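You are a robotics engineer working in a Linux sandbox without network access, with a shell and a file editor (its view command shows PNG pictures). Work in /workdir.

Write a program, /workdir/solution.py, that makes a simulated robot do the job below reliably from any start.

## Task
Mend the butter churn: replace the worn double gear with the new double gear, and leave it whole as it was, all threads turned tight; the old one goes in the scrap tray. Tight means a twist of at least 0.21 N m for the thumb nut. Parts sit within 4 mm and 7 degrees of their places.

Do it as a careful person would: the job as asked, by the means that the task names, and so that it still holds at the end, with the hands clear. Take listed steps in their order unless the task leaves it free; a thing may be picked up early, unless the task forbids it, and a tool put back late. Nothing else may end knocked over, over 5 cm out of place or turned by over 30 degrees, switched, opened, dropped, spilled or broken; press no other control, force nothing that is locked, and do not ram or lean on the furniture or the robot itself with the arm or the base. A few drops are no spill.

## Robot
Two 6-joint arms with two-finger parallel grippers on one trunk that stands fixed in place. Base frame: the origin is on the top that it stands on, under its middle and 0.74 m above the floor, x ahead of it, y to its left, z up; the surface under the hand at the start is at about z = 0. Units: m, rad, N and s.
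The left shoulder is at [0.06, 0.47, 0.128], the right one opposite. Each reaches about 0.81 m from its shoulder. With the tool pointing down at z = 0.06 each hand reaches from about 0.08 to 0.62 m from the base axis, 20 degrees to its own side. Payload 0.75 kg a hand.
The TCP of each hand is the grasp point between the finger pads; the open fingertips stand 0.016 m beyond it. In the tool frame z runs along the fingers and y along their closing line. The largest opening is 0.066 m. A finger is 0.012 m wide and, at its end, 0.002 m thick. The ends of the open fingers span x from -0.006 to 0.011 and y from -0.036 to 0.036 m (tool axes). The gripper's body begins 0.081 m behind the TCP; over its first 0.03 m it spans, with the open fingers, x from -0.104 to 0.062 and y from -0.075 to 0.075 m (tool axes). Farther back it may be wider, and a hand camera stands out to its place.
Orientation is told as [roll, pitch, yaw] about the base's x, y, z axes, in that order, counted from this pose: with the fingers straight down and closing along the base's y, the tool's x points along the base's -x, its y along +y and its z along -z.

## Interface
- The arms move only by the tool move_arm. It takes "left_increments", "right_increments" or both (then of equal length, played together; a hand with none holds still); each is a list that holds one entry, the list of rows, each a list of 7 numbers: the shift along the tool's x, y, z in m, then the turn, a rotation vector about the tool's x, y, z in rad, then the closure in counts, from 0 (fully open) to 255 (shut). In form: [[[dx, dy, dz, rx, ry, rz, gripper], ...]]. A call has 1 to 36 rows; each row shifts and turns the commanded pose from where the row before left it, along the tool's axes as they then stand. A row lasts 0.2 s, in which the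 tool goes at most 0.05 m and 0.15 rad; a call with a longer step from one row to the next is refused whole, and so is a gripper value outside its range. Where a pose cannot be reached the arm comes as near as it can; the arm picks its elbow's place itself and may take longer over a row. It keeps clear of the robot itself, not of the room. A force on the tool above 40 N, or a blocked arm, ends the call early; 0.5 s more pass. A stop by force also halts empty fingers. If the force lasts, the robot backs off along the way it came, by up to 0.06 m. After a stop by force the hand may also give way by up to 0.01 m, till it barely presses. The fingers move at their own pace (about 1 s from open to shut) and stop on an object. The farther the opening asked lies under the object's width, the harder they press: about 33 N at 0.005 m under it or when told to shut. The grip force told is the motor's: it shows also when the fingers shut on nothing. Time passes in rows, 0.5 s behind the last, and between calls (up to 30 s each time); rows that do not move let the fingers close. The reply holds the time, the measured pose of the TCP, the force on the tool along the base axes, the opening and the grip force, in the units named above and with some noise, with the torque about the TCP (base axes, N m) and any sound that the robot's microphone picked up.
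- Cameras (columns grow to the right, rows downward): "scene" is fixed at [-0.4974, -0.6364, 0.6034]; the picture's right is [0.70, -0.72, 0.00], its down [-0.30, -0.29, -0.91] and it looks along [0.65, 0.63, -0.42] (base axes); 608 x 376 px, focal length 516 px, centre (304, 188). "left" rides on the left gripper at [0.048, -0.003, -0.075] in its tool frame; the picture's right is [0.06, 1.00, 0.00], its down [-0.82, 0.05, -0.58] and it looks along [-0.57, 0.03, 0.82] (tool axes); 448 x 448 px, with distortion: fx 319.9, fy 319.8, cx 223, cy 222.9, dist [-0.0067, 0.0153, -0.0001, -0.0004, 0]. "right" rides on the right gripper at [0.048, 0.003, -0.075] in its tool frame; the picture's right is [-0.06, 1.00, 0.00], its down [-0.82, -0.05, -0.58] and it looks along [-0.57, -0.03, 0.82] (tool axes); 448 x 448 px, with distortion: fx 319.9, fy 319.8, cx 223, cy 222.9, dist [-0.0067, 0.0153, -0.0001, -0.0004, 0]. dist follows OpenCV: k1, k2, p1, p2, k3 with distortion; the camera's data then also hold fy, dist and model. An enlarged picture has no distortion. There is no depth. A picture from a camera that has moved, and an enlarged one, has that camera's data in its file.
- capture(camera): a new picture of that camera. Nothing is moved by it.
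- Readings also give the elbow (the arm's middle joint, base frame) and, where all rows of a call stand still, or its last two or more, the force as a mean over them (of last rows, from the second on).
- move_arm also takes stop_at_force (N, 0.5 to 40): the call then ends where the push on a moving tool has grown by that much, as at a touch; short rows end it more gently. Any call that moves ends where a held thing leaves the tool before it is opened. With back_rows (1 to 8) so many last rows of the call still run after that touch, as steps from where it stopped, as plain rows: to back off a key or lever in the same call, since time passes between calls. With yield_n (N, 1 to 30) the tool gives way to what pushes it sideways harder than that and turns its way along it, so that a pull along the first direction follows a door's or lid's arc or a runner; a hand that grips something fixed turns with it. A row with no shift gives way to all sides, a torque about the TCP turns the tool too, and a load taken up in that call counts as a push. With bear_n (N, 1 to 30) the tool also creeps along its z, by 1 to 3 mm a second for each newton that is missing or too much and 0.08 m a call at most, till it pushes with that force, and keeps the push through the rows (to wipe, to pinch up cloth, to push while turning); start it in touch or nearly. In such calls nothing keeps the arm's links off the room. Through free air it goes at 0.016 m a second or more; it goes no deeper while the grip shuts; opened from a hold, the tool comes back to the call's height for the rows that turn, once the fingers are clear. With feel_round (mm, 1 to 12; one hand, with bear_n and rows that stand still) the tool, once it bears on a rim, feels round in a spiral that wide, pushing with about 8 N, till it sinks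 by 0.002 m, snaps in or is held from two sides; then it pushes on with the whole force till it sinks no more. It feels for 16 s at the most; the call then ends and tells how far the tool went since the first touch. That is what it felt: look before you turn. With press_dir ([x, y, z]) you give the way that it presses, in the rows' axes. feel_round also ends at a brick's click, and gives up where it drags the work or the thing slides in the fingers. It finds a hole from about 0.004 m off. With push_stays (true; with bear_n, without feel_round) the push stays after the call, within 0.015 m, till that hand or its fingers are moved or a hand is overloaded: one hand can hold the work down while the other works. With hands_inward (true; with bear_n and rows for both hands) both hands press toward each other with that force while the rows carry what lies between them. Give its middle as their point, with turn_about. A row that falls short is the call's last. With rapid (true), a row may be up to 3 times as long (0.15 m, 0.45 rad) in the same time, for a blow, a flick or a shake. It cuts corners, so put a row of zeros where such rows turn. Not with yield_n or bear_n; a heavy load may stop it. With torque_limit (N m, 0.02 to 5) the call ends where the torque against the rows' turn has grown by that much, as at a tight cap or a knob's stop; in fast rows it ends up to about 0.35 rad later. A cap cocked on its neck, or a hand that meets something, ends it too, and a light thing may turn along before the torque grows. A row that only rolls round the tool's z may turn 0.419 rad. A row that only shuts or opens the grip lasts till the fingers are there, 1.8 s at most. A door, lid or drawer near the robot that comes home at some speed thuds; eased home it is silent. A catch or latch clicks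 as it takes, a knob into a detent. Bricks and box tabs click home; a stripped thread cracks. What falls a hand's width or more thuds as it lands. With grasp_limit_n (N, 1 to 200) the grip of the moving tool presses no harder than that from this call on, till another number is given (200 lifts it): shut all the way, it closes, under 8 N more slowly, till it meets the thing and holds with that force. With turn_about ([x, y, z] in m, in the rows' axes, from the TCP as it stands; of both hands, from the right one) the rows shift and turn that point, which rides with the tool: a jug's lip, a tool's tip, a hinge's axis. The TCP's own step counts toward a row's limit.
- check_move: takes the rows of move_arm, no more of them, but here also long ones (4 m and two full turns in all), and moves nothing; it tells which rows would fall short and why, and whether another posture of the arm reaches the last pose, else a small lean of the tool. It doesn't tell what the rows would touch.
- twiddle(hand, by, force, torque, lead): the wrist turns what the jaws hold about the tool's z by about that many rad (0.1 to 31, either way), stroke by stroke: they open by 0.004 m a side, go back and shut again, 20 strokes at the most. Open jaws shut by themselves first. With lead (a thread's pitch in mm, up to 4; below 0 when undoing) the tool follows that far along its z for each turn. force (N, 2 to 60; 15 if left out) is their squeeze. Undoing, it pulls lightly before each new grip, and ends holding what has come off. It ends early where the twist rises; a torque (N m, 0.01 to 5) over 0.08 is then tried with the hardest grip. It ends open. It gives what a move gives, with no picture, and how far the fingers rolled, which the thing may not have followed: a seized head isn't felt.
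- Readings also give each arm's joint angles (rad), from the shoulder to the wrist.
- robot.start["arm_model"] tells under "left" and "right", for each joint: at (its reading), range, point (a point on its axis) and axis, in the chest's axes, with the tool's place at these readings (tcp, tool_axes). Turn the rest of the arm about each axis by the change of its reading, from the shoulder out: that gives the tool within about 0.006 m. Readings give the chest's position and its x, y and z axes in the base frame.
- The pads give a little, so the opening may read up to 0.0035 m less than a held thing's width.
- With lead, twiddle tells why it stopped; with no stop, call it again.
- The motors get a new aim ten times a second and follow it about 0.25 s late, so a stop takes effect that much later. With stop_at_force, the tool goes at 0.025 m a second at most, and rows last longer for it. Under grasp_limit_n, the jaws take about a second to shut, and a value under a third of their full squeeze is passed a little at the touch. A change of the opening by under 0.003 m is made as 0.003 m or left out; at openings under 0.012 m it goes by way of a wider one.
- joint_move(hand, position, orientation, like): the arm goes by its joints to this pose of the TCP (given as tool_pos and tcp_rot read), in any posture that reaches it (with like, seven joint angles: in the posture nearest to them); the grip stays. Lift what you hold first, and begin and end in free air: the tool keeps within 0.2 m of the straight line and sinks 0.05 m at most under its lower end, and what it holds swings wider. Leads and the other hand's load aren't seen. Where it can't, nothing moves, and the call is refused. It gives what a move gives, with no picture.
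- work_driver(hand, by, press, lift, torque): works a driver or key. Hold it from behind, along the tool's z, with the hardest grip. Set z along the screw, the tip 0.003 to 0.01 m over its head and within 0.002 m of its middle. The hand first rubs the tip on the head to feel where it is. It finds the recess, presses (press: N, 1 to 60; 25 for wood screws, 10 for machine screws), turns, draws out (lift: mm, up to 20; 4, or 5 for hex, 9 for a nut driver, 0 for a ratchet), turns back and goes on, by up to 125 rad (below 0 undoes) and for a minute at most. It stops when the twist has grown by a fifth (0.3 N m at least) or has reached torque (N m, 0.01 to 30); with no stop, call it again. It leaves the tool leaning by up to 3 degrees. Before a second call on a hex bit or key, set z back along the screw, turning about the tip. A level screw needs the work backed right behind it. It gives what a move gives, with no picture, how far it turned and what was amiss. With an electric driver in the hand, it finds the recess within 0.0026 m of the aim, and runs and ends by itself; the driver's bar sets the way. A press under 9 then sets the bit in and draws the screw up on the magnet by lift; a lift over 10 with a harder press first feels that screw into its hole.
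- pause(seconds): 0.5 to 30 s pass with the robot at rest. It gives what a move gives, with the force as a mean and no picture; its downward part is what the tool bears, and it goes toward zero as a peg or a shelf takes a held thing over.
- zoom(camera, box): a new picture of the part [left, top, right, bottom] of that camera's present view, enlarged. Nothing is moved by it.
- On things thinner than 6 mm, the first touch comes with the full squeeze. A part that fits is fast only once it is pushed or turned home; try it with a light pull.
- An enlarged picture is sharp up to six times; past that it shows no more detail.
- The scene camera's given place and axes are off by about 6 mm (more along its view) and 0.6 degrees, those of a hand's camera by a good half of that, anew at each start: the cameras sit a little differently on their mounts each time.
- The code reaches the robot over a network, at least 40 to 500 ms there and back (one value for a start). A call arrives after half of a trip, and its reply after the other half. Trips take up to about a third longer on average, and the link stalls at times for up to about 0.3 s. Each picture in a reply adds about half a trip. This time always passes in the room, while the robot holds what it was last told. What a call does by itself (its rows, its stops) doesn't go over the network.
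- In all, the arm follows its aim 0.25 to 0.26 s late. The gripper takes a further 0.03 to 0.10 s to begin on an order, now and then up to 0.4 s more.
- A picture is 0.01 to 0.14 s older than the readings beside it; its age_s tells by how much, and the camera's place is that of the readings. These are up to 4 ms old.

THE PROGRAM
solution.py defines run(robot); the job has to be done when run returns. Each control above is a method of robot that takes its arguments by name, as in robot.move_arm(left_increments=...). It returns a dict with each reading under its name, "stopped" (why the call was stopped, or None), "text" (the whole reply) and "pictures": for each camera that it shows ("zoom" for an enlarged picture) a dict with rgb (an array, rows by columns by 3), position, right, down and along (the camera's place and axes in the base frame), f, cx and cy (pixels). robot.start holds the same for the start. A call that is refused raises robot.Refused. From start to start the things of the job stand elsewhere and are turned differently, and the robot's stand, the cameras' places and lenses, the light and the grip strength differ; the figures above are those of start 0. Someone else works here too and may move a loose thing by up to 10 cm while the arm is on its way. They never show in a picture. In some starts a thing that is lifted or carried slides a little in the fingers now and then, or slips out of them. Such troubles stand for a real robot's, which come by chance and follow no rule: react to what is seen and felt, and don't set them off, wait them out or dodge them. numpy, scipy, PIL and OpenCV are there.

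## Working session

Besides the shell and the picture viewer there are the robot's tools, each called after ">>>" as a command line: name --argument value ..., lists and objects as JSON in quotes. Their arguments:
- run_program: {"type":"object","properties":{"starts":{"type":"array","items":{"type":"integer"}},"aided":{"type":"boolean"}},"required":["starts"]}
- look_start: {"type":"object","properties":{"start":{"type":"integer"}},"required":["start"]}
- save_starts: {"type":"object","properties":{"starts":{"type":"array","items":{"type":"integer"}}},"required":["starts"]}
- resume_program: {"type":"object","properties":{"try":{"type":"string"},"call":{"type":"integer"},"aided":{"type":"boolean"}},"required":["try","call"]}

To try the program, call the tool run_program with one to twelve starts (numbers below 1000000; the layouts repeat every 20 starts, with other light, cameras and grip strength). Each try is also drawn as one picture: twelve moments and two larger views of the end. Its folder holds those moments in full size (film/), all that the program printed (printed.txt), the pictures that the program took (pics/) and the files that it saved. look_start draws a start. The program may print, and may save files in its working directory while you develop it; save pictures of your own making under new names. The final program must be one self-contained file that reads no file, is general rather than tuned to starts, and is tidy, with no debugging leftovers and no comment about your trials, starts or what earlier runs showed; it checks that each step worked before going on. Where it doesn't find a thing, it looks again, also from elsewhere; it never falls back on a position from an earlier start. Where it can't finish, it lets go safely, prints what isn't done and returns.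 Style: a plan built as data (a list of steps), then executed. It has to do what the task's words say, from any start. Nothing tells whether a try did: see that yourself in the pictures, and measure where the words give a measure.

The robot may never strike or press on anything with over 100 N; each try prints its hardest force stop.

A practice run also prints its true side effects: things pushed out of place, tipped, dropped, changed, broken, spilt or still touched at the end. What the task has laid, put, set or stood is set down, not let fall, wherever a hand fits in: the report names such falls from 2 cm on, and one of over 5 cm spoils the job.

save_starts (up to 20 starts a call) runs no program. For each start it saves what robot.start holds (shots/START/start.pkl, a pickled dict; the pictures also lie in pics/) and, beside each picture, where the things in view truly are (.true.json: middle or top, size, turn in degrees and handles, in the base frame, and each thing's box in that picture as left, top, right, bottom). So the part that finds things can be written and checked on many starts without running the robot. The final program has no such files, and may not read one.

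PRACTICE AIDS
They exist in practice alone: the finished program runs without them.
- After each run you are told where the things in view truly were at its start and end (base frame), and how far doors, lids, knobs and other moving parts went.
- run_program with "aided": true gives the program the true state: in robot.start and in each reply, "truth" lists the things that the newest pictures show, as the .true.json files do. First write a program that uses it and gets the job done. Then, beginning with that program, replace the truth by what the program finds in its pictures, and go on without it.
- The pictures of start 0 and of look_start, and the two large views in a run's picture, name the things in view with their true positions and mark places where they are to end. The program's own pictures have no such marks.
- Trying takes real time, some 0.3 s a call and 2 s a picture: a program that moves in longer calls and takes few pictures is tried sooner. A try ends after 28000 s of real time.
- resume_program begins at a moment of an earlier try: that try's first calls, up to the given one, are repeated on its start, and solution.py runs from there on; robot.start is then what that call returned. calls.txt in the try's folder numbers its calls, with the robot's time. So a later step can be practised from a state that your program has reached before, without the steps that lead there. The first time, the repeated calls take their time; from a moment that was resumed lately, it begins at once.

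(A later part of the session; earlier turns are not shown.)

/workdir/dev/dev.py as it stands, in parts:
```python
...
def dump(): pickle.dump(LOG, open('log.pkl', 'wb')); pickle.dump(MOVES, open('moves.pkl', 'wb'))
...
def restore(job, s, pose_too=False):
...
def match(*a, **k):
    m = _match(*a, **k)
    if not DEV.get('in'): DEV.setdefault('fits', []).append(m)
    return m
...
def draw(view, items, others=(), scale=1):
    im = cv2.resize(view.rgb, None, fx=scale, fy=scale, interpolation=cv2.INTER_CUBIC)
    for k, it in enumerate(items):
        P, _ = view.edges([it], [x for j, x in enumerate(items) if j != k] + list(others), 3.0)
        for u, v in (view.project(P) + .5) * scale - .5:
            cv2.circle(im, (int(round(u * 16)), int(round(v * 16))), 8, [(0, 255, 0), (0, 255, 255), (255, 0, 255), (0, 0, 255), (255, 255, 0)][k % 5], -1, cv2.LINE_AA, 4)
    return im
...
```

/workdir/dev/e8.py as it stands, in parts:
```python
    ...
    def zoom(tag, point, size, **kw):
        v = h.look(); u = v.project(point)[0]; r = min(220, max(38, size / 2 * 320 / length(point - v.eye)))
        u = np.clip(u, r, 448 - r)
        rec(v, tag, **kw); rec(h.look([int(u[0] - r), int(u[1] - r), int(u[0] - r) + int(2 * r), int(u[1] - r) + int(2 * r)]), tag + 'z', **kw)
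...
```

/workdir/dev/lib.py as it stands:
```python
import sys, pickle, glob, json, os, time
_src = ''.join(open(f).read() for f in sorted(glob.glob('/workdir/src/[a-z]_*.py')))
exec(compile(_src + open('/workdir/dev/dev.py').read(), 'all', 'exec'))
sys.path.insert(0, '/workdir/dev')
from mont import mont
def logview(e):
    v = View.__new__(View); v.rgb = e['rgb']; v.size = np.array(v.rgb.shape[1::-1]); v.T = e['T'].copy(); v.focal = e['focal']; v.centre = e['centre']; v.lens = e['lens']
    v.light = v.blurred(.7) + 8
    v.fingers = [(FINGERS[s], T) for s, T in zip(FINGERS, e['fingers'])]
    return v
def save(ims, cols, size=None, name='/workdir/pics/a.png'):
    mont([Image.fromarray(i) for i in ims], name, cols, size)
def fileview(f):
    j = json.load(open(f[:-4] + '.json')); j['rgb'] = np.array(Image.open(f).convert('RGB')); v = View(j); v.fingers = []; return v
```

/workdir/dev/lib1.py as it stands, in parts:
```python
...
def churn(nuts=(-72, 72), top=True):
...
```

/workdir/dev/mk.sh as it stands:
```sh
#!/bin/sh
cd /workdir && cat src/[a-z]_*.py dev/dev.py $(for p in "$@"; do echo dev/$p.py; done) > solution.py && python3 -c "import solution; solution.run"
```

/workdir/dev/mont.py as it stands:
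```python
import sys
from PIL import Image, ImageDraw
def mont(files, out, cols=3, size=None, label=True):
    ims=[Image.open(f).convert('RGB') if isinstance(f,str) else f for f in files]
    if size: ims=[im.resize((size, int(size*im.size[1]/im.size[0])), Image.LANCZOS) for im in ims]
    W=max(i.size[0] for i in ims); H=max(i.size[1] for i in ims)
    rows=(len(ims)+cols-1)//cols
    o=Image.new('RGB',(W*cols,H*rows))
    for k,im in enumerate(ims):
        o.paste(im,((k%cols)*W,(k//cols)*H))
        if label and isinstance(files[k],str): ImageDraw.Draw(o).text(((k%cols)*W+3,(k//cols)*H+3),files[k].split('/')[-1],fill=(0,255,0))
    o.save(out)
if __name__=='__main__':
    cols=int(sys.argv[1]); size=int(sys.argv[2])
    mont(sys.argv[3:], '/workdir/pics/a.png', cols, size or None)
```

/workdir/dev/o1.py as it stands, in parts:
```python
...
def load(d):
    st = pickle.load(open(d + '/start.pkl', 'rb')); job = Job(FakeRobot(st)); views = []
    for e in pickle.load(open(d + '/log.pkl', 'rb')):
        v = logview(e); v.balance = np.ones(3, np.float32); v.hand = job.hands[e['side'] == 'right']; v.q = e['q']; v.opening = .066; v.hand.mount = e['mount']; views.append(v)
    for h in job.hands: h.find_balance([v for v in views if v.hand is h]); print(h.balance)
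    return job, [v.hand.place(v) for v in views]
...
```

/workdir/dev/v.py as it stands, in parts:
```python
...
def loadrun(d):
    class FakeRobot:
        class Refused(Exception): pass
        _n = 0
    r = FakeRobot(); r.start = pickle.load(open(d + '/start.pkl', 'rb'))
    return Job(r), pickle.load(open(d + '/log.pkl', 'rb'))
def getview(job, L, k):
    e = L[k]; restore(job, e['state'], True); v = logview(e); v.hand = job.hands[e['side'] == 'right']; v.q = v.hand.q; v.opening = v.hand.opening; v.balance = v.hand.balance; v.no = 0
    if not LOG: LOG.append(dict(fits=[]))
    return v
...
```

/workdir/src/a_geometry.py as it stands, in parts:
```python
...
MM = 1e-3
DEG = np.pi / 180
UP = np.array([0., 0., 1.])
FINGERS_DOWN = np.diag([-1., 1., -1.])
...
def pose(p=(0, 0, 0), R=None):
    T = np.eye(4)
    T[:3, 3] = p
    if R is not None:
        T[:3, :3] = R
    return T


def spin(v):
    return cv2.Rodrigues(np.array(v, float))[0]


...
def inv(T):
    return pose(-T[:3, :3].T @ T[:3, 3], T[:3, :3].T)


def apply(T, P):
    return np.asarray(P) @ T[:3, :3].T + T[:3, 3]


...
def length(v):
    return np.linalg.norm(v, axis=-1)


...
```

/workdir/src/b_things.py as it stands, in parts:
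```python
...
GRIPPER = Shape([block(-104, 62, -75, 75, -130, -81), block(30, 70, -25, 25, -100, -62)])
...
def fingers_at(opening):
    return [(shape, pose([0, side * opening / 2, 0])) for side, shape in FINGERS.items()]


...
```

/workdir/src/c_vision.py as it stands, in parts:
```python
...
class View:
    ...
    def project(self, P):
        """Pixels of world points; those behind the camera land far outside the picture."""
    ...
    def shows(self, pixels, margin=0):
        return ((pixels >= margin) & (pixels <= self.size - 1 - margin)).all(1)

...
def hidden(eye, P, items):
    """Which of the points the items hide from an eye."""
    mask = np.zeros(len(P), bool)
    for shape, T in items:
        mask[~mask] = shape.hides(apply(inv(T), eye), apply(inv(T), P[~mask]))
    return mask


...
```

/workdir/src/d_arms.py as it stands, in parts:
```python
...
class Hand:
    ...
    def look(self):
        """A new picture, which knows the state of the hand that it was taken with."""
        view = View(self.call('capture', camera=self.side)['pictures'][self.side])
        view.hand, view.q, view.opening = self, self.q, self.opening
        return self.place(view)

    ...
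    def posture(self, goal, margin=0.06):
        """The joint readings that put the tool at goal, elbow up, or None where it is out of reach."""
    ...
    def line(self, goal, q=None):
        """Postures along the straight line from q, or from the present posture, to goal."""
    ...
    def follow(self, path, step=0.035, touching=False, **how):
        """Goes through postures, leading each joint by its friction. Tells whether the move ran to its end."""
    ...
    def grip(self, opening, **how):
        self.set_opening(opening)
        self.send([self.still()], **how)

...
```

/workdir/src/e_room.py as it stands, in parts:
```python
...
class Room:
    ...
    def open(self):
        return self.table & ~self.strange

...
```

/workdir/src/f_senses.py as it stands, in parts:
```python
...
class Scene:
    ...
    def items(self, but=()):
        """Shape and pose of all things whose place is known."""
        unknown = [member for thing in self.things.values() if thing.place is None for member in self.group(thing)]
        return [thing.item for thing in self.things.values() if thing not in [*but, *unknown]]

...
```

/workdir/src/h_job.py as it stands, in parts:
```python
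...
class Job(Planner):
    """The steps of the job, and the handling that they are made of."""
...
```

>>> run_program --starts '[107,108]' --aided true

```text
start 107: the program ran to its end; ended at 1175 s after 631 calls; force stops 0; side effects: none; picture: runs/034_start107/film.png
truly, at the start (base frame, m): churn frame middle [0.155, -0.159, 0.096], turned -128.0 degrees; churn jar middle [0.155, -0.159, 0.078], turned -128.0 degrees; churn paddle middle [0.155, -0.159, 0.094], turned -128.0 degrees; gear plate middle [0.155, -0.159, 0.148], turned -128.0 degrees; gear bridge middle [0.155, -0.159, 0.16], turned -128.0 degrees; churn crank middle [0.159, -0.161, 0.208], turned -128.0 degrees; thumb nut middle [0.111, -0.215, 0.186], turned -128.0 degrees; worn double gear middle [0.13, -0.139, 0.153], turned -128.0 degrees; window gable middle [0.32, 0.575, 0.073], turned 90.0 degrees; door gable middle [0.38, 0.575, 0.073], turned 90.0 degrees; gingerbread wall middle [0.44, 0.575, 0.045], turned 90.0 degrees; leaflet middle [0.403, -0.213, 0.133], turned -87.0 degrees; biscuit rack middle [0.41, 0.575, 0.011], turned 90.0 degrees; gingerbread wall middle [0.5, 0.575, 0.045], turned 90.0 degrees
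truly, at the end (base frame, m): churn frame middle [0.154, -0.159, 0.096], turned -127.0 degrees; churn jar middle [0.154, -0.159, 0.078], turned -127.0 degrees; churn paddle middle [0.154, -0.159, 0.094], turned -127.0 degrees; gear plate middle [0.154, -0.158, 0.148], turned -127.0 degrees; new double gear middle [0.128, -0.138, 0.153], turned -19.0 degrees; gear bridge middle [0.153, -0.159, 0.16], turned -127.0 degrees; churn crank middle [0.157, -0.161, 0.208], turned -127.0 degrees; thumb nut middle [0.11, -0.216, 0.185], turned 151.0 degrees; worn double gear middle [0.095, 0.14, 0.015], turned -52.0 degrees; window gable middle [0.32, 0.575, 0.073], turned 90.0 degrees; door gable middle [0.38, 0.575, 0.073], turned 90.0 degrees; gingerbread wall middle [0.44, 0.575, 0.045], turned 90.0 degrees; leaflet middle [0.403, -0.213, 0.133], turned -87.0 degrees; biscuit rack middle [0.41, 0.575, 0.011], turned 90.0 degrees; gingerbread wall middle [0.5, 0.575, 0.045], turned 90.0 degrees
scrap worn gear: the right hand was stopped on its way

start 108: the program ran to its end; ended at 1434 s after 618 calls; force stops 0; side effects: none; picture: runs/034_start108/film.png
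truly, at the start (base frame, m): churn frame middle [0.182, -0.007, 0.096], turned -48.0 degrees; churn jar middle [0.182, -0.007, 0.078], turned -48.0 degrees; churn paddle middle [0.182, -0.007, 0.094], turned -48.0 degrees; gear plate middle [0.182, -0.007, 0.148], turned -48.0 degrees; new double gear middle [0.36, 0.127, 0.011], turned -111.0 degrees; crank gear middle [0.182, -0.007, 0.183], turned -48.0 degrees; gear bridge middle [0.182, -0.007, 0.16], turned -48.0 degrees; crank collar middle [0.182, -0.007, 0.183], turned -48.0 degrees; churn crank middle [0.185, -0.004, 0.208], turned -48.0 degrees; crank cap middle [0.182, -0.007, 0.211], turned -48.0 degrees; thumb nut middle [0.133, 0.046, 0.186], turned -48.0 degrees; thumb nut middle [0.23, -0.061, 0.186], turned -48.0 degrees; worn double gear middle [0.157, -0.029, 0.153], turned -48.0 degrees; churn scrap top [0.056, 0.25, 0.004], turned -73.0 degrees; leaflet middle [0.478, -0.194, 0.133], turned -82.0 degrees; scrap tray middle [0.056, 0.25, 0.011], turned -73.0 degrees
truly, at the end (base frame, m): churn frame middle [0.179, -0.007, 0.096], turned -49.0 degrees; churn jar middle [0.179, -0.007, 0.078], turned -49.0 degrees; churn paddle middle [0.18, -0.007, 0.094], turned -53.0 degrees; gear plate middle [0.18, -0.006, 0.148], turned -49.0 degrees; new double gear middle [0.155, -0.028, 0.153], turned 132.0 degrees; crank gear middle [0.18, -0.006, 0.183], turned -47.0 degrees; gear bridge middle [0.179, -0.007, 0.16], turned -49.0 degrees; crank collar middle [0.18, -0.006, 0.182], turned 41.0 degrees; churn crank middle [0.183, -0.003, 0.208], turned -49.0 degrees; crank cap middle [0.179, -0.006, 0.21], turned -50.0 degrees; thumb nut middle [0.133, 0.048, 0.185], turned -137.0 degrees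; thumb nut middle [0.226, -0.062, 0.185], turned -137.0 degrees; worn double gear middle [0.056, 0.25, 0.015], turned -73.0 degrees; churn scrap top [0.056, 0.25, 0.004], turned -73.0 degrees; window gable middle [0.32, 0.575, 0.073], turned 90.0 degrees; door gable middle [0.38, 0.575, 0.073], turned 90.0 degrees
```

View /workdir/runs/034_start107/film.png

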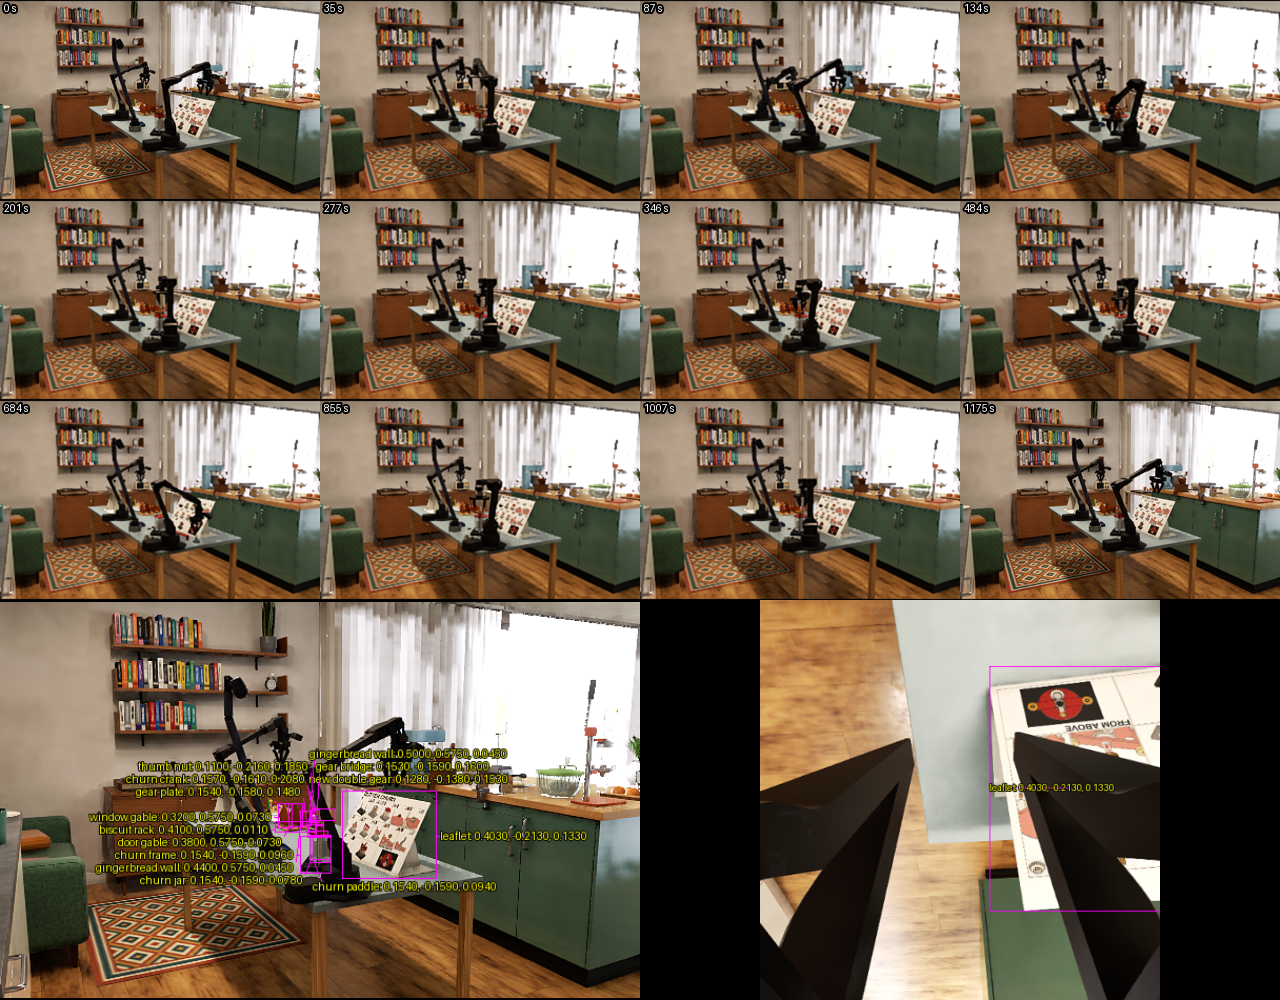

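```bash
cd /workdir; grep -n -B8 -A8 "was stopped on its way" runs/034_start107/out.txt | sed 's/  */ /g' | cut -c1-260; grep -h "TWIST\|^==\|done" runs/034_start108/out.txt | cut -c1-220 | tail -32; grep TWIST runs/034_start107/out.txt | cut -c1-250
```

```text
318- r #282 t532 travel<bring<park p [233.83 12.56 72.6 ] r0.01 miss [ 2.95 0.02 3.29 0.28 0.11 -0.33] F [0.1 0.4 1.4] Mz -0.02 w21.3 
319- see[60] worn gear True 0.80/417 change [ 0.19 0.27 -0.31 -0.01 -0.08 -0.02] tilt 0.3 z 43.0
320- r #284 t534 go<touch_down<park p [230.45 12.05 44.19] r0.01 miss [-0.29 -0.22 -0.42 0.16 0.02 0.04] F [0.2 0.8 0.5] Mz 0.00 w21.3 
321- r #285 t537 go<touch_down<park p [230.7 12.98 28.58] r0.01 miss [-0.04 0.71 10.97 0.25 -0.05 -0.11] F [-0.3 2.7 1.4] Mz -0.02 w21.3 stopped in row 11 (right hand): the force on the tool changed by as much as was asked; the commanded pose now 
322- r #286 t538 grip<let_go<park p [230.03 10.59 28.79] r0.01 miss F [ 0.3 -0.8 -0.8] Mz 0.02 w36.3 
323- r #287 t539 go<let_go<park p [228.85 7.28 46.44] r0.01 miss [-1.19 -3.43 -5.46 -1.51 0.53 0.18] F [ 0.2 0.4 -1.8] Mz -0.05 w36.3 
324- see[61] worn gear True 0.75/418 change [ 0.02 0.12 0.36 -0.19 -0.17 0.06] tilt 0.2 z -0.7
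325- r #289 t545 travel<rest<travel p [196.83 -88.18 360.66] r-0.01 miss [-63.27 381.92 0.66 -0.88 0.48 71.22] F [1.4 4.7 3.5] Mz 0.00 w36.3 right hand out of reach, approached as far as the arm can: row 14 (row 14: joint 5 at its end (1 is at the sho
326:scrap worn gear: the right hand was stopped on its way
327- r #290 t552 travel<rest<travel p [ 259.56 -475.98 358.96] r-0.03 miss [-0.54 -5.88 -1.04 1.74 -0.08 -0.17] F [ 0.9 -0.6 1.1] Mz -0.03 w36.3 
328- l #292 t564 travel<reach_for<take p [234.97 15.31 47.45] r1.99 miss [ 8.26 4.3 -4.56 1.17 0.12 0.3 ] F [-0.3 -0.4 0.9] Mz 0.02 w36.0 
329- see[62] worn gear True 0.72/377 0.65/381 change [ 0.04 1.7 2.07 -0.28 0.59 0.3 ] tilt 0.4 z 1.4
330- l #294 t565 go<reach_for<take p [228.36 16.43 37.34] r1.98 miss [ 1.12 3.51 -8.78 0.75 -0.06 0.3 ] F [ 1.6 -3.8 -0.8] Mz -0.02 w36.0 
331- l #295 t567 go<reach_for<take p [226.97 13.94 37.47] r1.99 miss [-0.17 1.08 6.06 0.02 0.05 -0.1 ] F [-0.9 1.4 0.6] Mz 0.01 w36.0 
332- l #296 t568 go<settle<reach_for p [228.06 10.79 34.48] r1.99 miss [ 0.91 -2.07 3.06 -0.75 -0.24 -0. ] F [-0.3 0.2 1.6] Mz -0.02 w36.0 
333- l #297 t569 go<settle<reach_for p [227.79 11.96 31.63] r1.99 miss [ 0.65 -0.91 0.2 -0.31 -0.38 -0.02] F [-0.2 0.2 0.7] Mz 0.01 w36.0 
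334- l #298 t570 go<settle<reach_for p [225.03 12.35 30.75] r1.99 miss [-2.11 -0.51 -0.67 0.21 0.51 -0.01] F [-1.2 2.6 0. ] Mz 0.01 w36.0 
== lay_aside collar from call 80
   done True real 49 cpu 1
== unscrew first nut from call 98
   done True real 361 cpu 2
== unscrew second nut from call 170
   done True real 418 cpu 3
== lay_aside bridge from call 249
   done True real 65 cpu 1
== lay_aside crank gear from call 266
   done True real 40 cpu 1
== scrap worn gear from call 280
   done True real 60 cpu 2
== fit new gear from call 295
   done True real 90 cpu 2
== fit crank gear from call 318
   done True real 54 cpu 2
== fit bridge from call 338
   done True real 93 cpu 1
== screw_on second nut from call 361
    TWIST 0.3 True grip 32.8 ['fingers rolled: 0.0', 'strokes: 2', 'stopped: the twist at the wrist rose to the torque asked for'] yaws [-70.0, -136.0, -48.0]
   done True real 441 cpu 7
== screw_on first nut from call 455
    TWIST 0.3 True grip 32.8 ['fingers rolled: 0.122', 'strokes: 2', 'stopped: the twist at the wrist rose to the torque asked for'] yaws [-137.0, -137.0, -49.0]
   done True real 451 cpu 6
== fit collar from call 551
   done True real 108 cpu 3
== fit crank from call 574
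   done True real 61 cpu 2
== fit cap from call 595
   done True real 96 cpu 3
== rest from call 618
   done True real 4 cpu 0
    TWIST 0.3 True grip 33.2 ['fingers rolled: 0.471', 'strokes: 2', 'stopped: the twist at the wrist rose to the torque asked for'] yaws [-90.0, 151.0, -127.0]
    TWIST 0.3 True grip 32.8 ['fingers rolled: 0.0', 'strokes: 2', 'stopped: the twist at the wrist rose to the torque asked for'] yaws [139.0, 151.0, -127.0]
```

```bash
cd /workdir; cat dev/gather.py; grep DROP runs/033*/out.txt | sed 's/  */ /g; s/runs.033_start//; s/.out.txt:DROP//' | cut -c1-200; cat dev/v.py
```

```text
# ---- gather pictures of parts that have fallen early in their carry
TRUE = {'cap': 'crank cap', 'crank': 'churn crank', 'collar': 'crank collar', 'first nut': 'thumb nut', 'second nut': 'thumb nut', 'bridge': 'gear bridge', 'crank gear': 'crank gear', 'worn gear': 'worn double gear', 'new gear': 'new double gear'}
class Dropped(Exception): pass
_follow2 = Hand.follow
def _f2(self, path, *a, **k):
    arm = DEV.get('arm')
    if arm and self.hold and not k:
        origin, dist = arm; qs = [self.q]
        for q in path: qs += list(np.linspace(qs[-1], q, 5)[1:])
        n = next((i for i, q in enumerate(qs) if length(self.forward(q)[:3, 3] - origin) > dist), None)
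        if n is not None:
            DEV['arm'] = None
            _follow2(self, (path[:(n - 1) // 4] + [qs[n]]) if n else [self.q]); self.grip(self.opening + .004); self.send([self.still()] * 8); raise Dropped
    return _follow2(self, path, *a, **k)
Hand.follow = _f2
_lift = Job.lift
def _li(self, hand, part, height):
    if DEV.get('want') is part: DEV['want'] = None; DEV['arm'] = (hand.T[:3, 3].copy(), DEV['rng'].uniform(.035, .10))
    _lift(self, hand, part, height)
Job.lift = _li
def true_of(job, part):
    ts = [x for x in DEV['truth'] if x['name'] == TRUE[part.name]]
    if 'nut' in part.name:
        o = job.things['second nut' if part.name == 'first nut' else 'first nut']
        ts = [x for x in ts if length(np.array(x['centre']) - o.middle) > .02]
    return ts[0] if ts else None
def fall(job, action, name):
    part = job.things[name]; DEV['want'] = part; DEV['step'] = 'carry ' + name
    try: getattr(job, action)(name); print('no drop', name); return
    except Dropped: pass
    except Failed as e:
        print('FAILED', name, e)
        if 'slipped' not in str(e): raise
    DEV['arm'] = None; hand = part.on; at = apply(inv(job.churn.T), part.middle) * 1e3
    job.write_off_drops(); DEV['step'] = 'fallen ' + name; n0 = len(LOG)
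    pickle.dump(state(job), open('state_%04d.pkl' % hand.robot._n, 'wb')); call = hand.robot._n
    seen = []
    top = apply(job.churn.T, .12 * UP)
    for h, d, turn, lean in [(hand, .25, 0, 0), (hand, .3, 100, .08), (hand, .3, -100, .08), (job.other(hand), .3, 0, .1)]:
        if job.look_at(h, top, d, turn * DEG, lean): seen.append(true_of(job, part))
    if not any(seen):
        for v in job.survey(job.hands[::-1]):
            seen.append(true_of(job, part))
            if seen[-1]: break
    t = next(filter(None, seen), None)
    if t is None or t['centre'][2] < -.1: print('DROP', name, 'at', at.round(), 'GONE', t); part.put(pose([-.3, 0, -.7]), None); part.missing = False; return
    c = np.array(t['centre']); part.put(pose(c) @ yawed(t['yaw'] * DEG) @ pose(-part.shape.middle), None); part.missing = False
    for turn in (0, 80, -80):
        for h in job.nearest(c):
            if job.look_at(h, c, .11 + .7 * length(np.ptp(part.shape.corners[:, :2], axis=0)), turn * DEG, past=job.items(but=[part])): break
    print('DROP', name, 'at', at.round(), 'lies', (apply(inv(job.churn.T), c) * 1e3).round(), 'world', c, 'tilt', t['tilt'], 'views %d:%d' % (n0, len(LOG)), 'state', call)
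    if job.over_seat(part, part.T) and t['tilt'] < 10:
        print('   back in its seat'); part.put(job.churn.T @ job.seat_of(part), job.churn); return 'again'
def _run(robot):
    job = Job(robot); DEV['rng'] = np.random.default_rng(int(abs(robot.start['right_tool_pos'][0]) * 1e4))
    carry_out(job, 'look_round'); carry_out(job, 'reserve_room', 'bridge')
    for step in PLAN[2:10]:
        try:
            if fall(job, *step): carry_out(job, *step)
        except Failed: break
        finally: dump()
102 cap at [ 60. 28. 260.] lies [281. -11. 8.] world [ 0.14 -0.37 0.01] tilt 180 views 23:30 state 58
102 crank at [ 24. -29. 268.] lies [ 198. -159. 13.] world [ 0.01 -0.26 0.01] tilt 90 views 31:38 state 88
102 collar at [ 0. -2. 220.] lies [ 5. 2. 183.] world [ 0.2 -0.1 0.18] tilt 0 views 39:43 state 115
103 cap at [ 0. 0. 250.] lies [ -2. 2. 211.] world [ 0.13 -0.23 0.21] tilt 0 views 23:30 state 58
103 crank at [-20. -9. 262.] lies [-44. -6. 173.] world [ 0.09 -0.22 0.17] tilt 180 views 34:38 state 100
103 collar at [ 0. 50. 255.] lies [ -3. 51. 147.] world [ 0.15 -0.19 0.15] tilt 0 views 39:46 state 121
103 first nut at [-71. 2. 234.] lies [-74. 2. 192.] world [ 0.06 -0.2 0.19] tilt 0 views 76:83 state 346
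103 second nut at [ 37. 69. 248.] lies [ 46. 190. 7.] world [ 0.27 -0.17 0.01] tilt 180 views 104:108 state 485
103 bridge at [ 30. 22. 243.] lies [139. 147. 15.] world [ 0.28 -0.27 0.01] tilt 75 views 109:116 state 507
103 crank gear at [ -8. 6. 254.] lies [-195. 149. 27.] world [0.1 0.01 0.03] tilt 0 views 117:124 state 536
103 worn gear at [ -1. -32. 194.] lies [ -3. -32. 153.] world [ 0.06 -0.25 0.15] tilt 0 views 125:129 state 567
106 cap at [ 44. 11. 255.] lies [ 44. 6. 186.] world [ 0.22 -0.19 0.19] tilt 0 views 23:30 state 62
106 crank at [ 0. 5. 257.] lies [ 0. 0. 208.] world [ 0.2 -0.15 0.21] tilt 0 views 31:35 state 90
106 collar at [ -1. -1. 223.] lies [ 1. -4. 183.] world [ 0.2 -0.15 0.18] tilt 0 views 39:43 state 127
106 first nut at [ -8. 26. 242.] lies [-26. 96. 8.] world [ 0.29 -0.1 0.01] tilt 180 views 55:62 state 225
106 second nut at [ -3. -56. 232.] lies [ -94. -135. 7.] world [ 0.05 -0.09 0.01] tilt 0 views 110:117 state 555
106 bridge at [ 19. -25. 249.] lies [ 115. -142. 26.] world [ 0.09 -0.29 0.03] tilt 174 views 118:125 state 582
106 crank gear at [-18. -54. 247.] GONE {'name': 'crank gear', 'centre': [0.046, -0.095, -0.711], 'size': [0.047, 0.047, 0.057], 'yaw': 35.0, 'tilt': 0, 'foot_top_z': [-0.74, -0.683]}
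97 cap at [ -6. 5. 279.] lies [ -7. 137. 11.] world [ 0.24 -0.18 0.01] tilt 86 views 23:30 state 60
97 crank at [ -1. 3. 261.] lies [ -5. 1. 208.] world [ 0.12 -0.23 0.21] tilt 0 views 31:38 state 88
98 cap at [ -9. 7. 277.] lies [-247. 61. 8.] world [0.06 0.03 0.01] tilt 0 views 23:30 state 63
98 crank at [ -3. 3. 248.] lies [ -3. 16. 219.] world [ 0.1 -0.22 0.22] tilt 28 views 31:38 state 93
98 collar at [ 0. -3. 252.] lies [ 0. 0. 183.] world [ 0.08 -0.23 0.18] tilt 0 views 39:43 state 120
98 first nut at [-98. 50. 238.] lies [-180. 18. 7.] world [ 0.04 -0.05 0.01] tilt 180 views 67:74 state 296
98 second nut at [ 39. 26. 277.] lies [33. 86. 8.] world [ 0.17 -0.23 0.01] tilt 180 views 83:90 state 381
98 bridge at [ -1. -0. 221.] lies [ 1. -0. 160.] world [ 0.08 -0.23 0.16] tilt 0 views 91:95 state 411
98 crank gear at [ 1. 4. 263.] lies [-12. 95. 14.] world [ 0.17 -0.18 0.01] tilt 114 views 99:106 state 448
98 worn gear at [ -0. -33. 194.] lies [ 0. -33. 153.] world [ 0.05 -0.24 0.15] tilt 0 views 107:111 state 477
99 cap at [-58. 23. 260.] lies [138. 256. 11.] world [ 0.27 -0.43 0.01] tilt 86 views 23:30 state 59
99 crank at [ 35. -29. 266.] lies [ -31. -126. 12.] world [-0.01 -0.12 0.01] tilt 90 views 31:38 state 87
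99 collar at [-31. -0. 254.] lies [-35. -0. 183.] world [ 0.1 -0.17 0.18] tilt 0 views 39:46 state 116
99 first nut at [-128. -21. 235.] lies [-115. -11. 14.] world [ 0.13 -0.09 0.01] tilt 90 views 88:95 state 427
99 second nut at [ 29. -2. 244.] lies [ 27. 8. 186.] world [ 0.09 -0.23 0.19] tilt 0 views 104:111 state 506
99 bridge at [ -2. -1. 217.] lies [ -5. -1. 160.] world [ 0.09 -0.19 0.16] tilt 0 views 112:116 state 535
99 crank gear at [ 1. -0. 251.] lies [ -5. 1. 183.] world [ 0.09 -0.19 0.18] tilt 0 views 120:127 state 572
99 worn gear at [ -0. -36. 206.] lies [ 4. -84. 16.] world [ 0.01 -0.17 0.02] tilt 130 views 131:138 state 614
"""usage: v.py rundir cols size idx... : montage of logged views with fits drawn (idx may be a:b)"""
exec(open('/workdir/dev/lib.py').read())
def loadrun(d):
    class FakeRobot:
        class Refused(Exception): pass
        _n = 0
    r = FakeRobot(); r.start = pickle.load(open(d + '/start.pkl', 'rb'))
    return Job(r), pickle.load(open(d + '/log.pkl', 'rb'))
def getview(job, L, k):
    e = L[k]; restore(job, e['state'], True); v = logview(e); v.hand = job.hands[e['side'] == 'right']; v.q = v.hand.q; v.opening = v.hand.opening; v.balance = v.hand.balance; v.no = 0
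    if not LOG: LOG.append(dict(fits=[]))
    return v
def mapim(room, items=()):
    im = np.zeros(room.bare.shape + (3,), np.uint8); im[room.table] = 70; im[room.bare] = 200; im[room.strange] = (im[room.strange] * .4 + [150, 0, 0]).astype(np.uint8)
    im = cv2.resize(im, None, fx=5, fy=5, interpolation=cv2.INTER_NEAREST)
    for shape, T in list(items) + room.body:
        for p in apply(T, shape.dots): cv2.circle(im, tuple(int(x) for x in ((p - room.CORNER) / CELL * 5 + 2)[[1, 0]]), 1, (0, 0, 255), -1)
    return im[::-1, ::-1].copy()
if __name__ == '__main__':
    job, L = loadrun(sys.argv[1]); ims = []
    idx = [k for a in sys.argv[4:] for k in (range(*map(int, a.split(':'))) if ':' in a else [int(a)]) if k < len(L)]
    for k in idx:
        v = getview(job, L, k); items = []
        for name, T, ok in L[k]['fits']:
            t = job.things[name]; t.put(T, t.on)
        seen = {m.name: m for name, T, ok in L[k]['fits'] for m in job.group(job.things[name])}
        sc = 2 if int(sys.argv[3]) > 448 else 1
        im = draw(v, [m.item for m in seen.values()] + (job.room.body if os.environ.get('BODY') else []), v.fingers, sc) if not os.environ.get('RAW') else v.rgb.copy()
        cv2.putText(im, '%d %s' % (k, L[k]['tag']), (4, 20 * sc), 0, .6 * sc, (255, 255, 0), 2); ims.append(im)
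    save(ims, int(sys.argv[2]), int(sys.argv[3]))
```

```bash
cd /workdir; cat dev/lib.py; cat > dev/falls.py <<'EOF'
exec(open('/workdir/dev/v.py').read().split("if __name__")[0])
import re, glob
TRUE = {'cap': 'crank cap', 'crank': 'churn crank', 'collar': 'crank collar', 'first nut': 'thumb nut', 'second nut': 'thumb nut', 'bridge': 'gear bridge', 'crank gear': 'crank gear', 'worn gear': 'worn double gear', 'new gear': 'new double gear'}
def falls(pat='033*'):
    for d in sorted(glob.glob('/workdir/runs/' + pat)):
        job = None
        for l in open(d + '/out.txt'):
            m = re.match(r'DROP (.*) at \[(.*?)\] lies \[(.*?)\] world \[(.*?)\] tilt (\d+) views (\d+):(\d+) state (\d+)', l)
            if m:
                if job is None: job, L = loadrun(d)
                a, b = int(m[6]), int(m[7]); restore(job, pickle.load(open(d + '/state_%04d.pkl' % int(m[8]), 'rb')), True)
                yield dict(run=d.split('start')[-1], job=job, L=L, name=m[1], a=a, b=b, tilt=int(m[5]), lies=np.array(m[3].split(), float) * MM, at=np.array(m[2].split(), float) * MM, state=int(m[8]), dir=d)
EOF
cat > dev/t10.py <<'EOF'
exec(open('/workdir/dev/falls.py').read())
ims = []
for f in falls():
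    job, L = f['job'], f['L']
    c = apply(job.churn.T, f['lies']); best = None
    for k in range(f['a'], f['b']):
        v = getview(job, L, k); p = v.project(c)
        if v.shows(p, 40)[0] and not hidden(v.eye, c[None] + .004 * UP, job.items(but=[job.things[f['name']]]) + v.fingers).any():
            d = length(v.eye - c)
            if best is None or d < best[0]: best = (d, v, p[0], k)
    if best:
        d, v, p, k = best; r = int(320 * max(.05, 1.2 * job.things[f['name']].shape.radius) / d)
        im = np.pad(v.rgb, ((r, r), (r, r), (0, 0)))[int(p[1]):int(p[1]) + 2 * r, int(p[0]):int(p[0]) + 2 * r]
        im = cv2.resize(im, (200, 200)); cv2.putText(im, '%s %s %d' % (f['run'], f['name'], k), (2, 14), 0, .45, (0, 255, 0), 1); ims.append(im)
    else: print('not seen', f['run'], f['name'])
save(ims, 7, 200)
EOF
python3 dev/t10.py
```

```text
import sys, pickle, glob, json, os, time
_src = ''.join(open(f).read() for f in sorted(glob.glob('/workdir/src/[a-z]_*.py')))
exec(compile(_src + open('/workdir/dev/dev.py').read(), 'all', 'exec'))
sys.path.insert(0, '/workdir/dev')
from mont import mont
def logview(e):
    v = View.__new__(View); v.rgb = e['rgb']; v.size = np.array(v.rgb.shape[1::-1]); v.T = e['T'].copy(); v.focal = e['focal']; v.centre = e['centre']; v.lens = e['lens']
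    v.light = v.blurred(.7) + 8
    v.fingers = [(FINGERS[s], T) for s, T in zip(FINGERS, e['fingers'])]
    return v
def save(ims, cols, size=None, name='/workdir/pics/a.png'):
    mont([Image.fromarray(i) for i in ims], name, cols, size)
def fileview(f):
    j = json.load(open(f[:-4] + '.json')); j['rgb'] = np.array(Image.open(f).convert('RGB')); v = View(j); v.fingers = []; return v
not seen 103 crank
not seen 103 second nut
not seen 106 collar
not seen 98 collar
not seen 98 bridge
not seen 98 worn gear
not seen 99 bridge
```

View /workdir/pics/a.png

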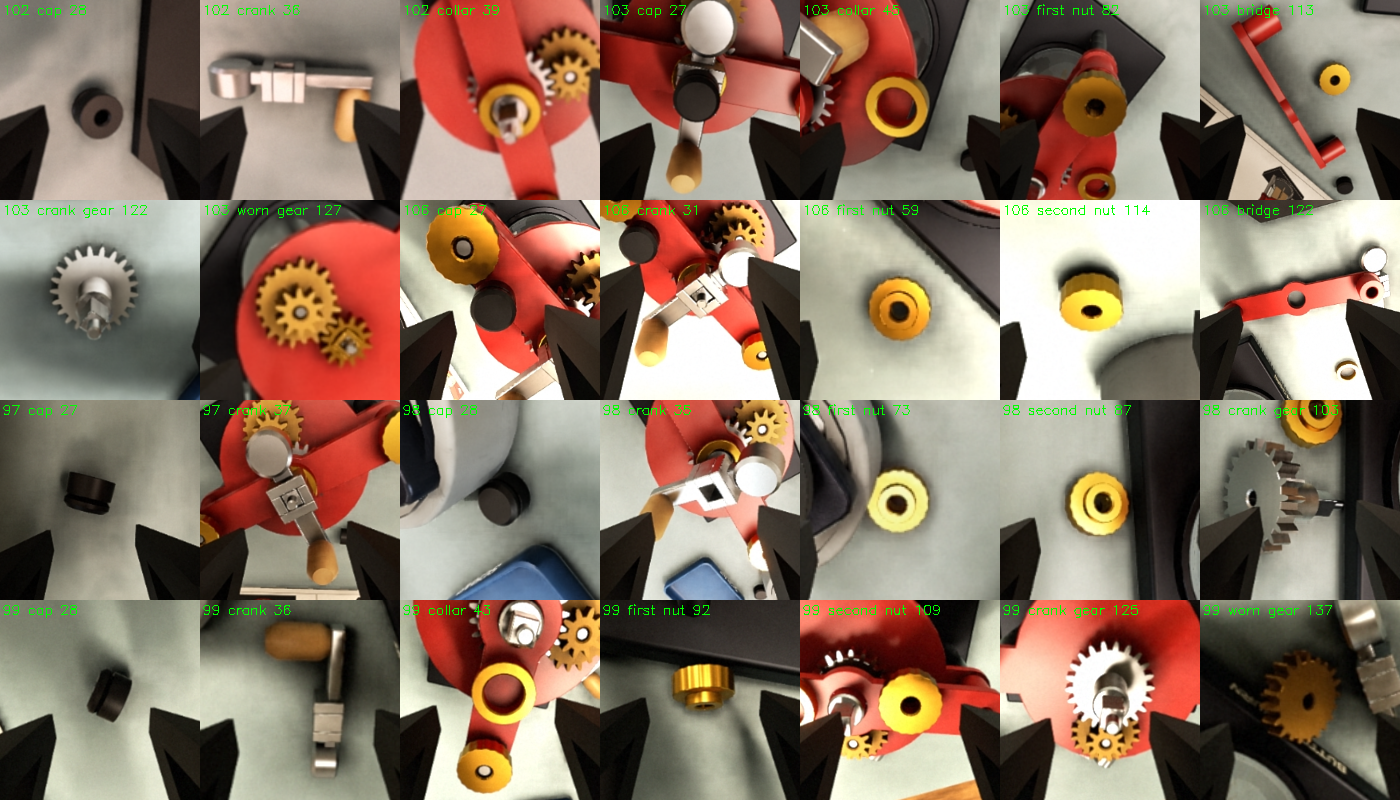

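```bash
cd /workdir; for f in $(grep -l "LOST" runs/*/out.txt); do echo "## $f"; grep -B3 "LOST" $f | sed 's/  */ /g' | cut -c1-150; done | head -90
```

```text
## runs/029_start90/out.txt
 r #173 t324 go<reach_for<take p [ -40.73 -160.25 21.78] r0.55 miss [-0.73 -0.34 0.08 0. -0.18 0.74] F [-0.6 -0.1 1.6] Mz -0.01 w42.9 
 r #174 t325 grip<lift<take p [ -40.83 -160.13 21.68] r0.54 miss F [-0.1 -0.6 7.8] Mz 0.04 w28.9 
 r #175 t327 go<lift<take p [ -40.22 -161.05 33.3 ] r0.55 miss [ 0.61 -0.84 -3.38 -0.2 -0.22 -0.46] F [ 1.5 0.7 -2.3] Mz 0.01 w28.9 
 LOST #176 [ -39.97 -160.44 124.18] 0.0 ['heard: thud', 'stopped in row 7 (right hand): the held thing left the tool; the commanded pose is now the me
## runs/032_start93/out.txt
 r #97 t238 travel<bring<park p [211.04 -76.66 61.65] r0.00 miss [-0.06 0.62 2.85 0.12 -0.25 -0.1 ] F [0.6 1.3 0.1] Mz -0.01 w28.7 
 see[33] collar True 0.91/191 change [ 0.04 0.04 0.07 -1.61 0.3 0.23] tilt 1.5 z 42.9
 r #99 t240 go<touch_down<park p [208.72 -76.79 34.51] r-0.01 miss [-2.26 1.06 0.71 0.15 0.13 0.51] F [0.1 0.8 1.2] Mz 0.01 w24.8 
 LOST #100 [208.62 -76.88 34.43] 0.0 ['stopped in row 1 (right hand): the held thing left the tool; the commanded pose is now the measured one']
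--
 r #383 t742 go<settle<reach_for p [130.21 -64.38 20.18] r0.00 miss [-1.23 0.2 -0.18 -0.1 0.33 -0.1 ] F [-0.2 -1.3 0.2] Mz 0.00 w42.3 
 r #384 t743 go<settle<reach_for p [131.6 -64.92 19.55] r0.00 miss [ 0.16 -0.34 -0.81 -0.15 0.01 0.06] F [ 1. 2.7 -0.3] Mz 0.01 w42.3 
 r #385 t744 grip<lift<take p [132.1 -64.95 19.53] r0.00 miss F [0.3 3. 0.4] Mz -0.04 w28.3 
 LOST #386 [133.63 -56.25 44.09] 0.0 ['stopped in row 7 (right hand): the held thing left the tool; the commanded pose is now the measured one']
--
 r #479 t978 go<reach_for<take p [ -29.67 -257.7 24.23] r-1.90 miss [ 1.62 -0.3 0.26 0.06 0. -0.28] F [ 0. -0.4 1.1] Mz -0.01 w31.5 
 r #480 t978 go<settle<reach_for p [ -31.5 -256.85 23.56] r-1.91 miss [-0.21 0.56 -0.41 0.07 0.09 0.11] F [ 0.1 -1.2 -0.2] Mz -0.03 w31.5 
 r #481 t979 grip<lift<take p [ -31.95 -256.23 23.25] r-1.90 miss F [-0.4 -0.8 0.4] Mz -0.01 w17.8 
 LOST #482 [ -30.78 -254.57 56.98] 0.0 ['stopped in row 9 (right hand): the held thing left the tool; the commanded pose is now the measured one']
## runs/032_start96/out.txt
 r #71 t162 go<settle<reach_for p [ 64.41 -239.88 205.21] r1.24 miss [ 0.29 -0.32 -0.83 0.04 -0.13 -0.14] F [0.4 0.9 0.8] Mz 0.02 w35.7 
 r #72 t163 grip<lift<take p [ 64.21 -240.08 204.91] r1.24 miss F [1.9 0.4 2.2] Mz 0.01 w22.6 
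 r #73 t165 go<lift<take p [ 63.69 -240.65 234.56] r1.24 miss [-0.47 -0.59 -0.36 -0.37 0. -0.09] F [ 0.1 -0.6 -3.3] Mz -0.07 w22.6 
 LOST #74 [ 95.53 -247.39 257.69] 0.0 ['stopped in row 5 (right hand): the held thing left the tool; the commanded pose is now the measured one']
```

```bash
cd /workdir; cat > dev/p6.py <<'EOF'
def _run(robot):
    job = Job(robot); hand = job.hands[1]; out = []
    left = job.hands[0]
    base = pose([.2, -.12, .36], FINGERS_DOWN)
    hand.follow([hand.posture(base)])
    # left camera looks level at the right gripper
    eye_dir = np.array([0, -1., 0]); Rc = np.c_[[-1., 0, 0], [0, 0, -1.], eye_dir]
    cam = pose([.2, .2, .46], Rc); tool = cam @ inv(left.mount)
    left.follow(left.line(pose([.3, .35, .40], spin(-1.2 * UP) @ FINGERS_DOWN)))
    left.follow(left.line(tool))
    for yaw in (0, 45, 90, 135, 180):
        hand.follow([hand.posture(pose(base[:3, 3], spin(yaw * DEG * UP) @ FINGERS_DOWN))])
        v = left.look()
        z = robot.zoom(camera='left', box=[100, 60, 348, 308])['pictures']['zoom']
        out.append(dict(rgb=v.rgb, T=v.T, focal=v.focal, centre=v.centre, lens=v.lens, fingers=[T for _, T in v.fingers], tool=hand.T, zoom=z, opening=hand.opening))
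        if yaw == 90: hand.grip(.03)
    pickle.dump(out, open('body.pkl', 'wb'))
EOF
sh dev/mk.sh p6
```

```text
(no output)
```

>>> run_program --starts '[108]' --aided true

```text
start 108: the program ran to its end; ended at 30 s after 19 calls; force stops 0; side effects: none; picture: runs/035_start108/film.png
truly, at the start (base frame, m): churn frame middle [0.182, -0.007, 0.096], turned -48.0 degrees; churn jar middle [0.182, -0.007, 0.078], turned -48.0 degrees; churn paddle middle [0.182, -0.007, 0.094], turned -48.0 degrees; gear plate middle [0.182, -0.007, 0.148], turned -48.0 degrees; new double gear middle [0.36, 0.127, 0.011], turned -111.0 degrees; crank gear middle [0.182, -0.007, 0.183], turned -48.0 degrees; gear bridge middle [0.182, -0.007, 0.16], turned -48.0 degrees; crank collar middle [0.182, -0.007, 0.183], turned -48.0 degrees; churn crank middle [0.185, -0.004, 0.208], turned -48.0 degrees; crank cap middle [0.182, -0.007, 0.211], turned -48.0 degrees; thumb nut middle [0.133, 0.046, 0.186], turned -48.0 degrees; thumb nut middle [0.23, -0.061, 0.186], turned -48.0 degrees; worn double gear middle [0.157, -0.029, 0.153], turned -48.0 degrees; churn scrap top [0.056, 0.25, 0.004], turned -73.0 degrees; leaflet middle [0.478, -0.194, 0.133], turned -82.0 degrees; scrap tray middle [0.056, 0.25, 0.011], turned -73.0 degrees
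truly, at the end (base frame, m): churn frame middle [0.182, -0.007, 0.096], turned -48.0 degrees; churn jar middle [0.182, -0.007, 0.078], turned -48.0 degrees; churn paddle middle [0.182, -0.007, 0.094], turned -48.0 degrees; gear plate middle [0.182, -0.007, 0.148], turned -48.0 degrees; new double gear middle [0.36, 0.127, 0.011], turned -111.0 degrees; crank gear middle [0.182, -0.007, 0.183], turned -48.0 degrees; gear bridge middle [0.182, -0.007, 0.16], turned -48.0 degrees; crank collar middle [0.182, -0.007, 0.183], turned -48.0 degrees; churn crank middle [0.185, -0.004, 0.208], turned -48.0 degrees; crank cap middle [0.182, -0.007, 0.211], turned -48.0 degrees; thumb nut middle [0.133, 0.046, 0.186], turned -48.0 degrees; thumb nut middle [0.23, -0.061, 0.186], turned -48.0 degrees; worn double gear middle [0.157, -0.029, 0.153], turned -48.0 degrees; churn scrap top [0.056, 0.25, 0.004], turned -73.0 degrees; leaflet middle [0.478, -0.194, 0.133], turned -82.0 degrees; window gable middle [0.32, 0.575, 0.073], turned 90.0 degrees
```

```bash
cd /workdir; cat > dev/t11.py <<'EOF'
exec(open('/workdir/dev/lib.py').read())
out = pickle.load(open('runs/035_start108/body.pkl', 'rb')); ims = []
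for e in out:
    v = logview(e); v.rgb = (255 * (v.rgb / 255.) ** .55).astype(np.uint8)
    ims.append(draw(v, [(GRIPPER, e['tool'])] + [(s, e['tool'] @ T) for s, T in fingers_at(e['opening'])], (), 1))
save(ims, 3, 448)
EOF
python3 dev/t11.py
```

```text
(no output)
```

View /workdir/pics/a.png

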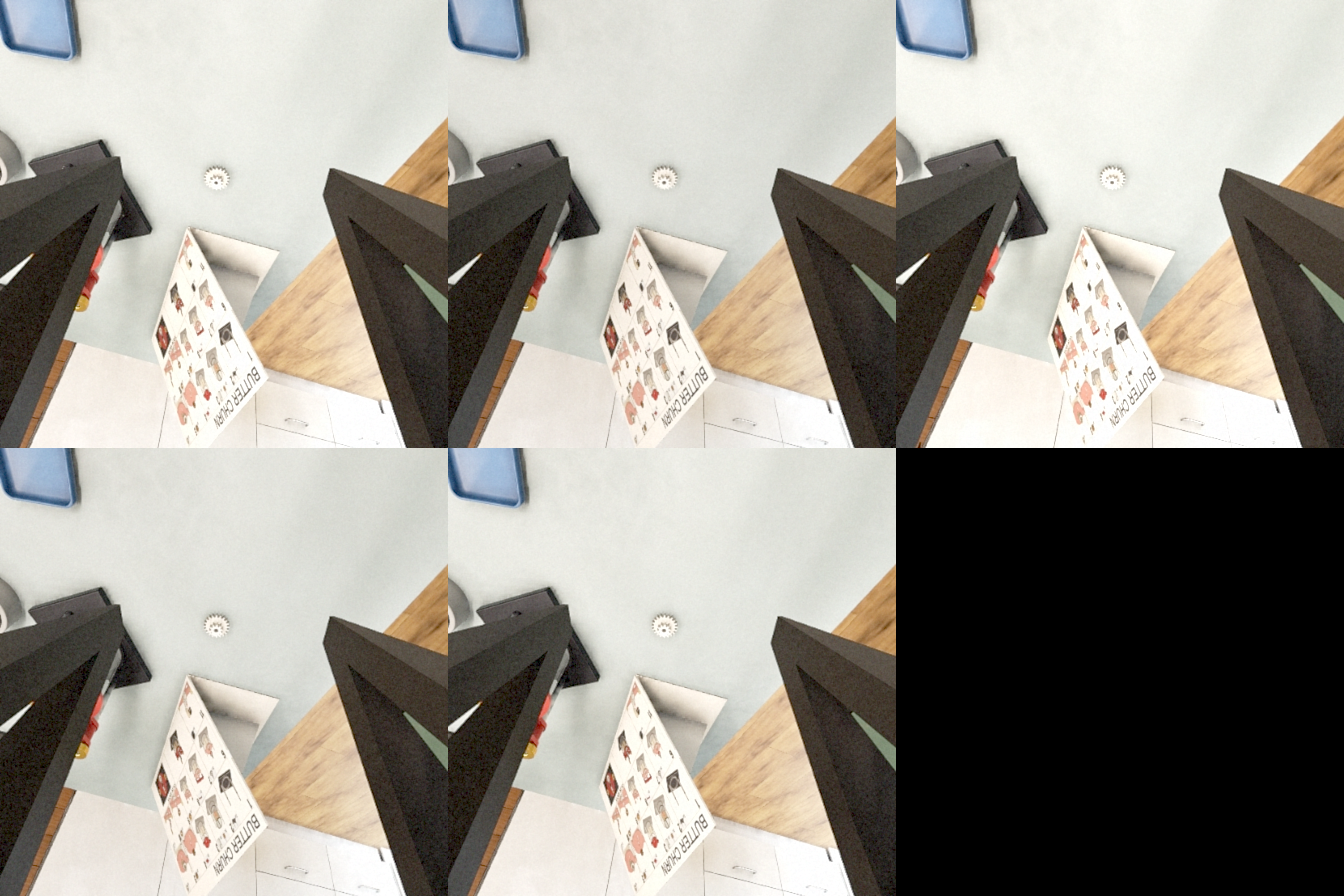

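```bash
cd /workdir; cut -c1-330 runs/035_start108/out.txt | sed 's/  */ /g' | head -5; python3 - <<'EOF'
exec(open('/workdir/dev/v.py').read().split("if __name__")[0])
job, L = loadrun('runs/034_start108')
h = job.hands[0]; print(h.chain.low, h.chain.high, h.chain.rest, h.chain.points, h.chain.axes, h.mount)
EOF
```

```text
 r #2 t4 run p [ 199. -116. 358.6] r1.19 miss [-1. 4. -1.4 -0.8 -0.23 0.11] F [-1. -2.8 -3.2] Mz 0.00 w66.0 
 l #3 t7 run p [299.7 351.7 399. ] r0.74 miss [-0.3 1.7 -1. -0.58 0.39 0.06] F [-0.2 -0.2 -1.6] Mz 0.01 w66.0 
 l #4 t9 run p [296. 348.4 400.7] r0.70 miss [ 96.07 237.04 -63.59 31.6 -144.81 -73.65] F [-2.4 1.6 -3. ] Mz 0.02 w66.0 left hand out of reach, approached as far as the arm can: row 1 (row 1: joint 5 at its end (1 is at the should
 r #5 t10 run p [ 201.9 -118.5 357. ] r1.19 miss [ 1.9 1.5 -3. -0.52 0.23 -0.11] F [1.3 4. 3.1] Mz -0.02 w66.0 
 r #8 t14 run p [ 199.3 -121.4 357.8] r0.40 miss [-0.7 -1.4 -2.2 0.04 -0.36 -0.02] F [1.6 2.6 1.7] Mz 0.01 w66.0 
[-3.05 -1.82  0.03 -3.05 -1.83 -3.05] [3.05 1.22 3.11 3.05 2.2  3.05] [ 1.05  0.3   0.8  -0.    2.06 -1.04] [[0.06 0.47 0.08]
 [0.06 0.47 0.13]
 [0.13 0.34 0.4 ]
 [0.22 0.19 0.49]
 [0.27 0.11 0.53]
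 [0.27 0.12 0.43]] [[ 0.    0.   -1.  ]
 [ 0.87  0.5   0.  ]
 [ 0.87  0.5   0.  ]
 [-0.45  0.77 -0.46]
 [ 0.87  0.5   0.  ]
 [-0.01  0.01 -1.  ]] [[ 0.06 -0.82 -0.57  0.05]
 [ 1.    0.05  0.03 -0.  ]
 [ 0.   -0.57  0.82 -0.08]
 [ 0.    0.    0.    1.  ]]
```

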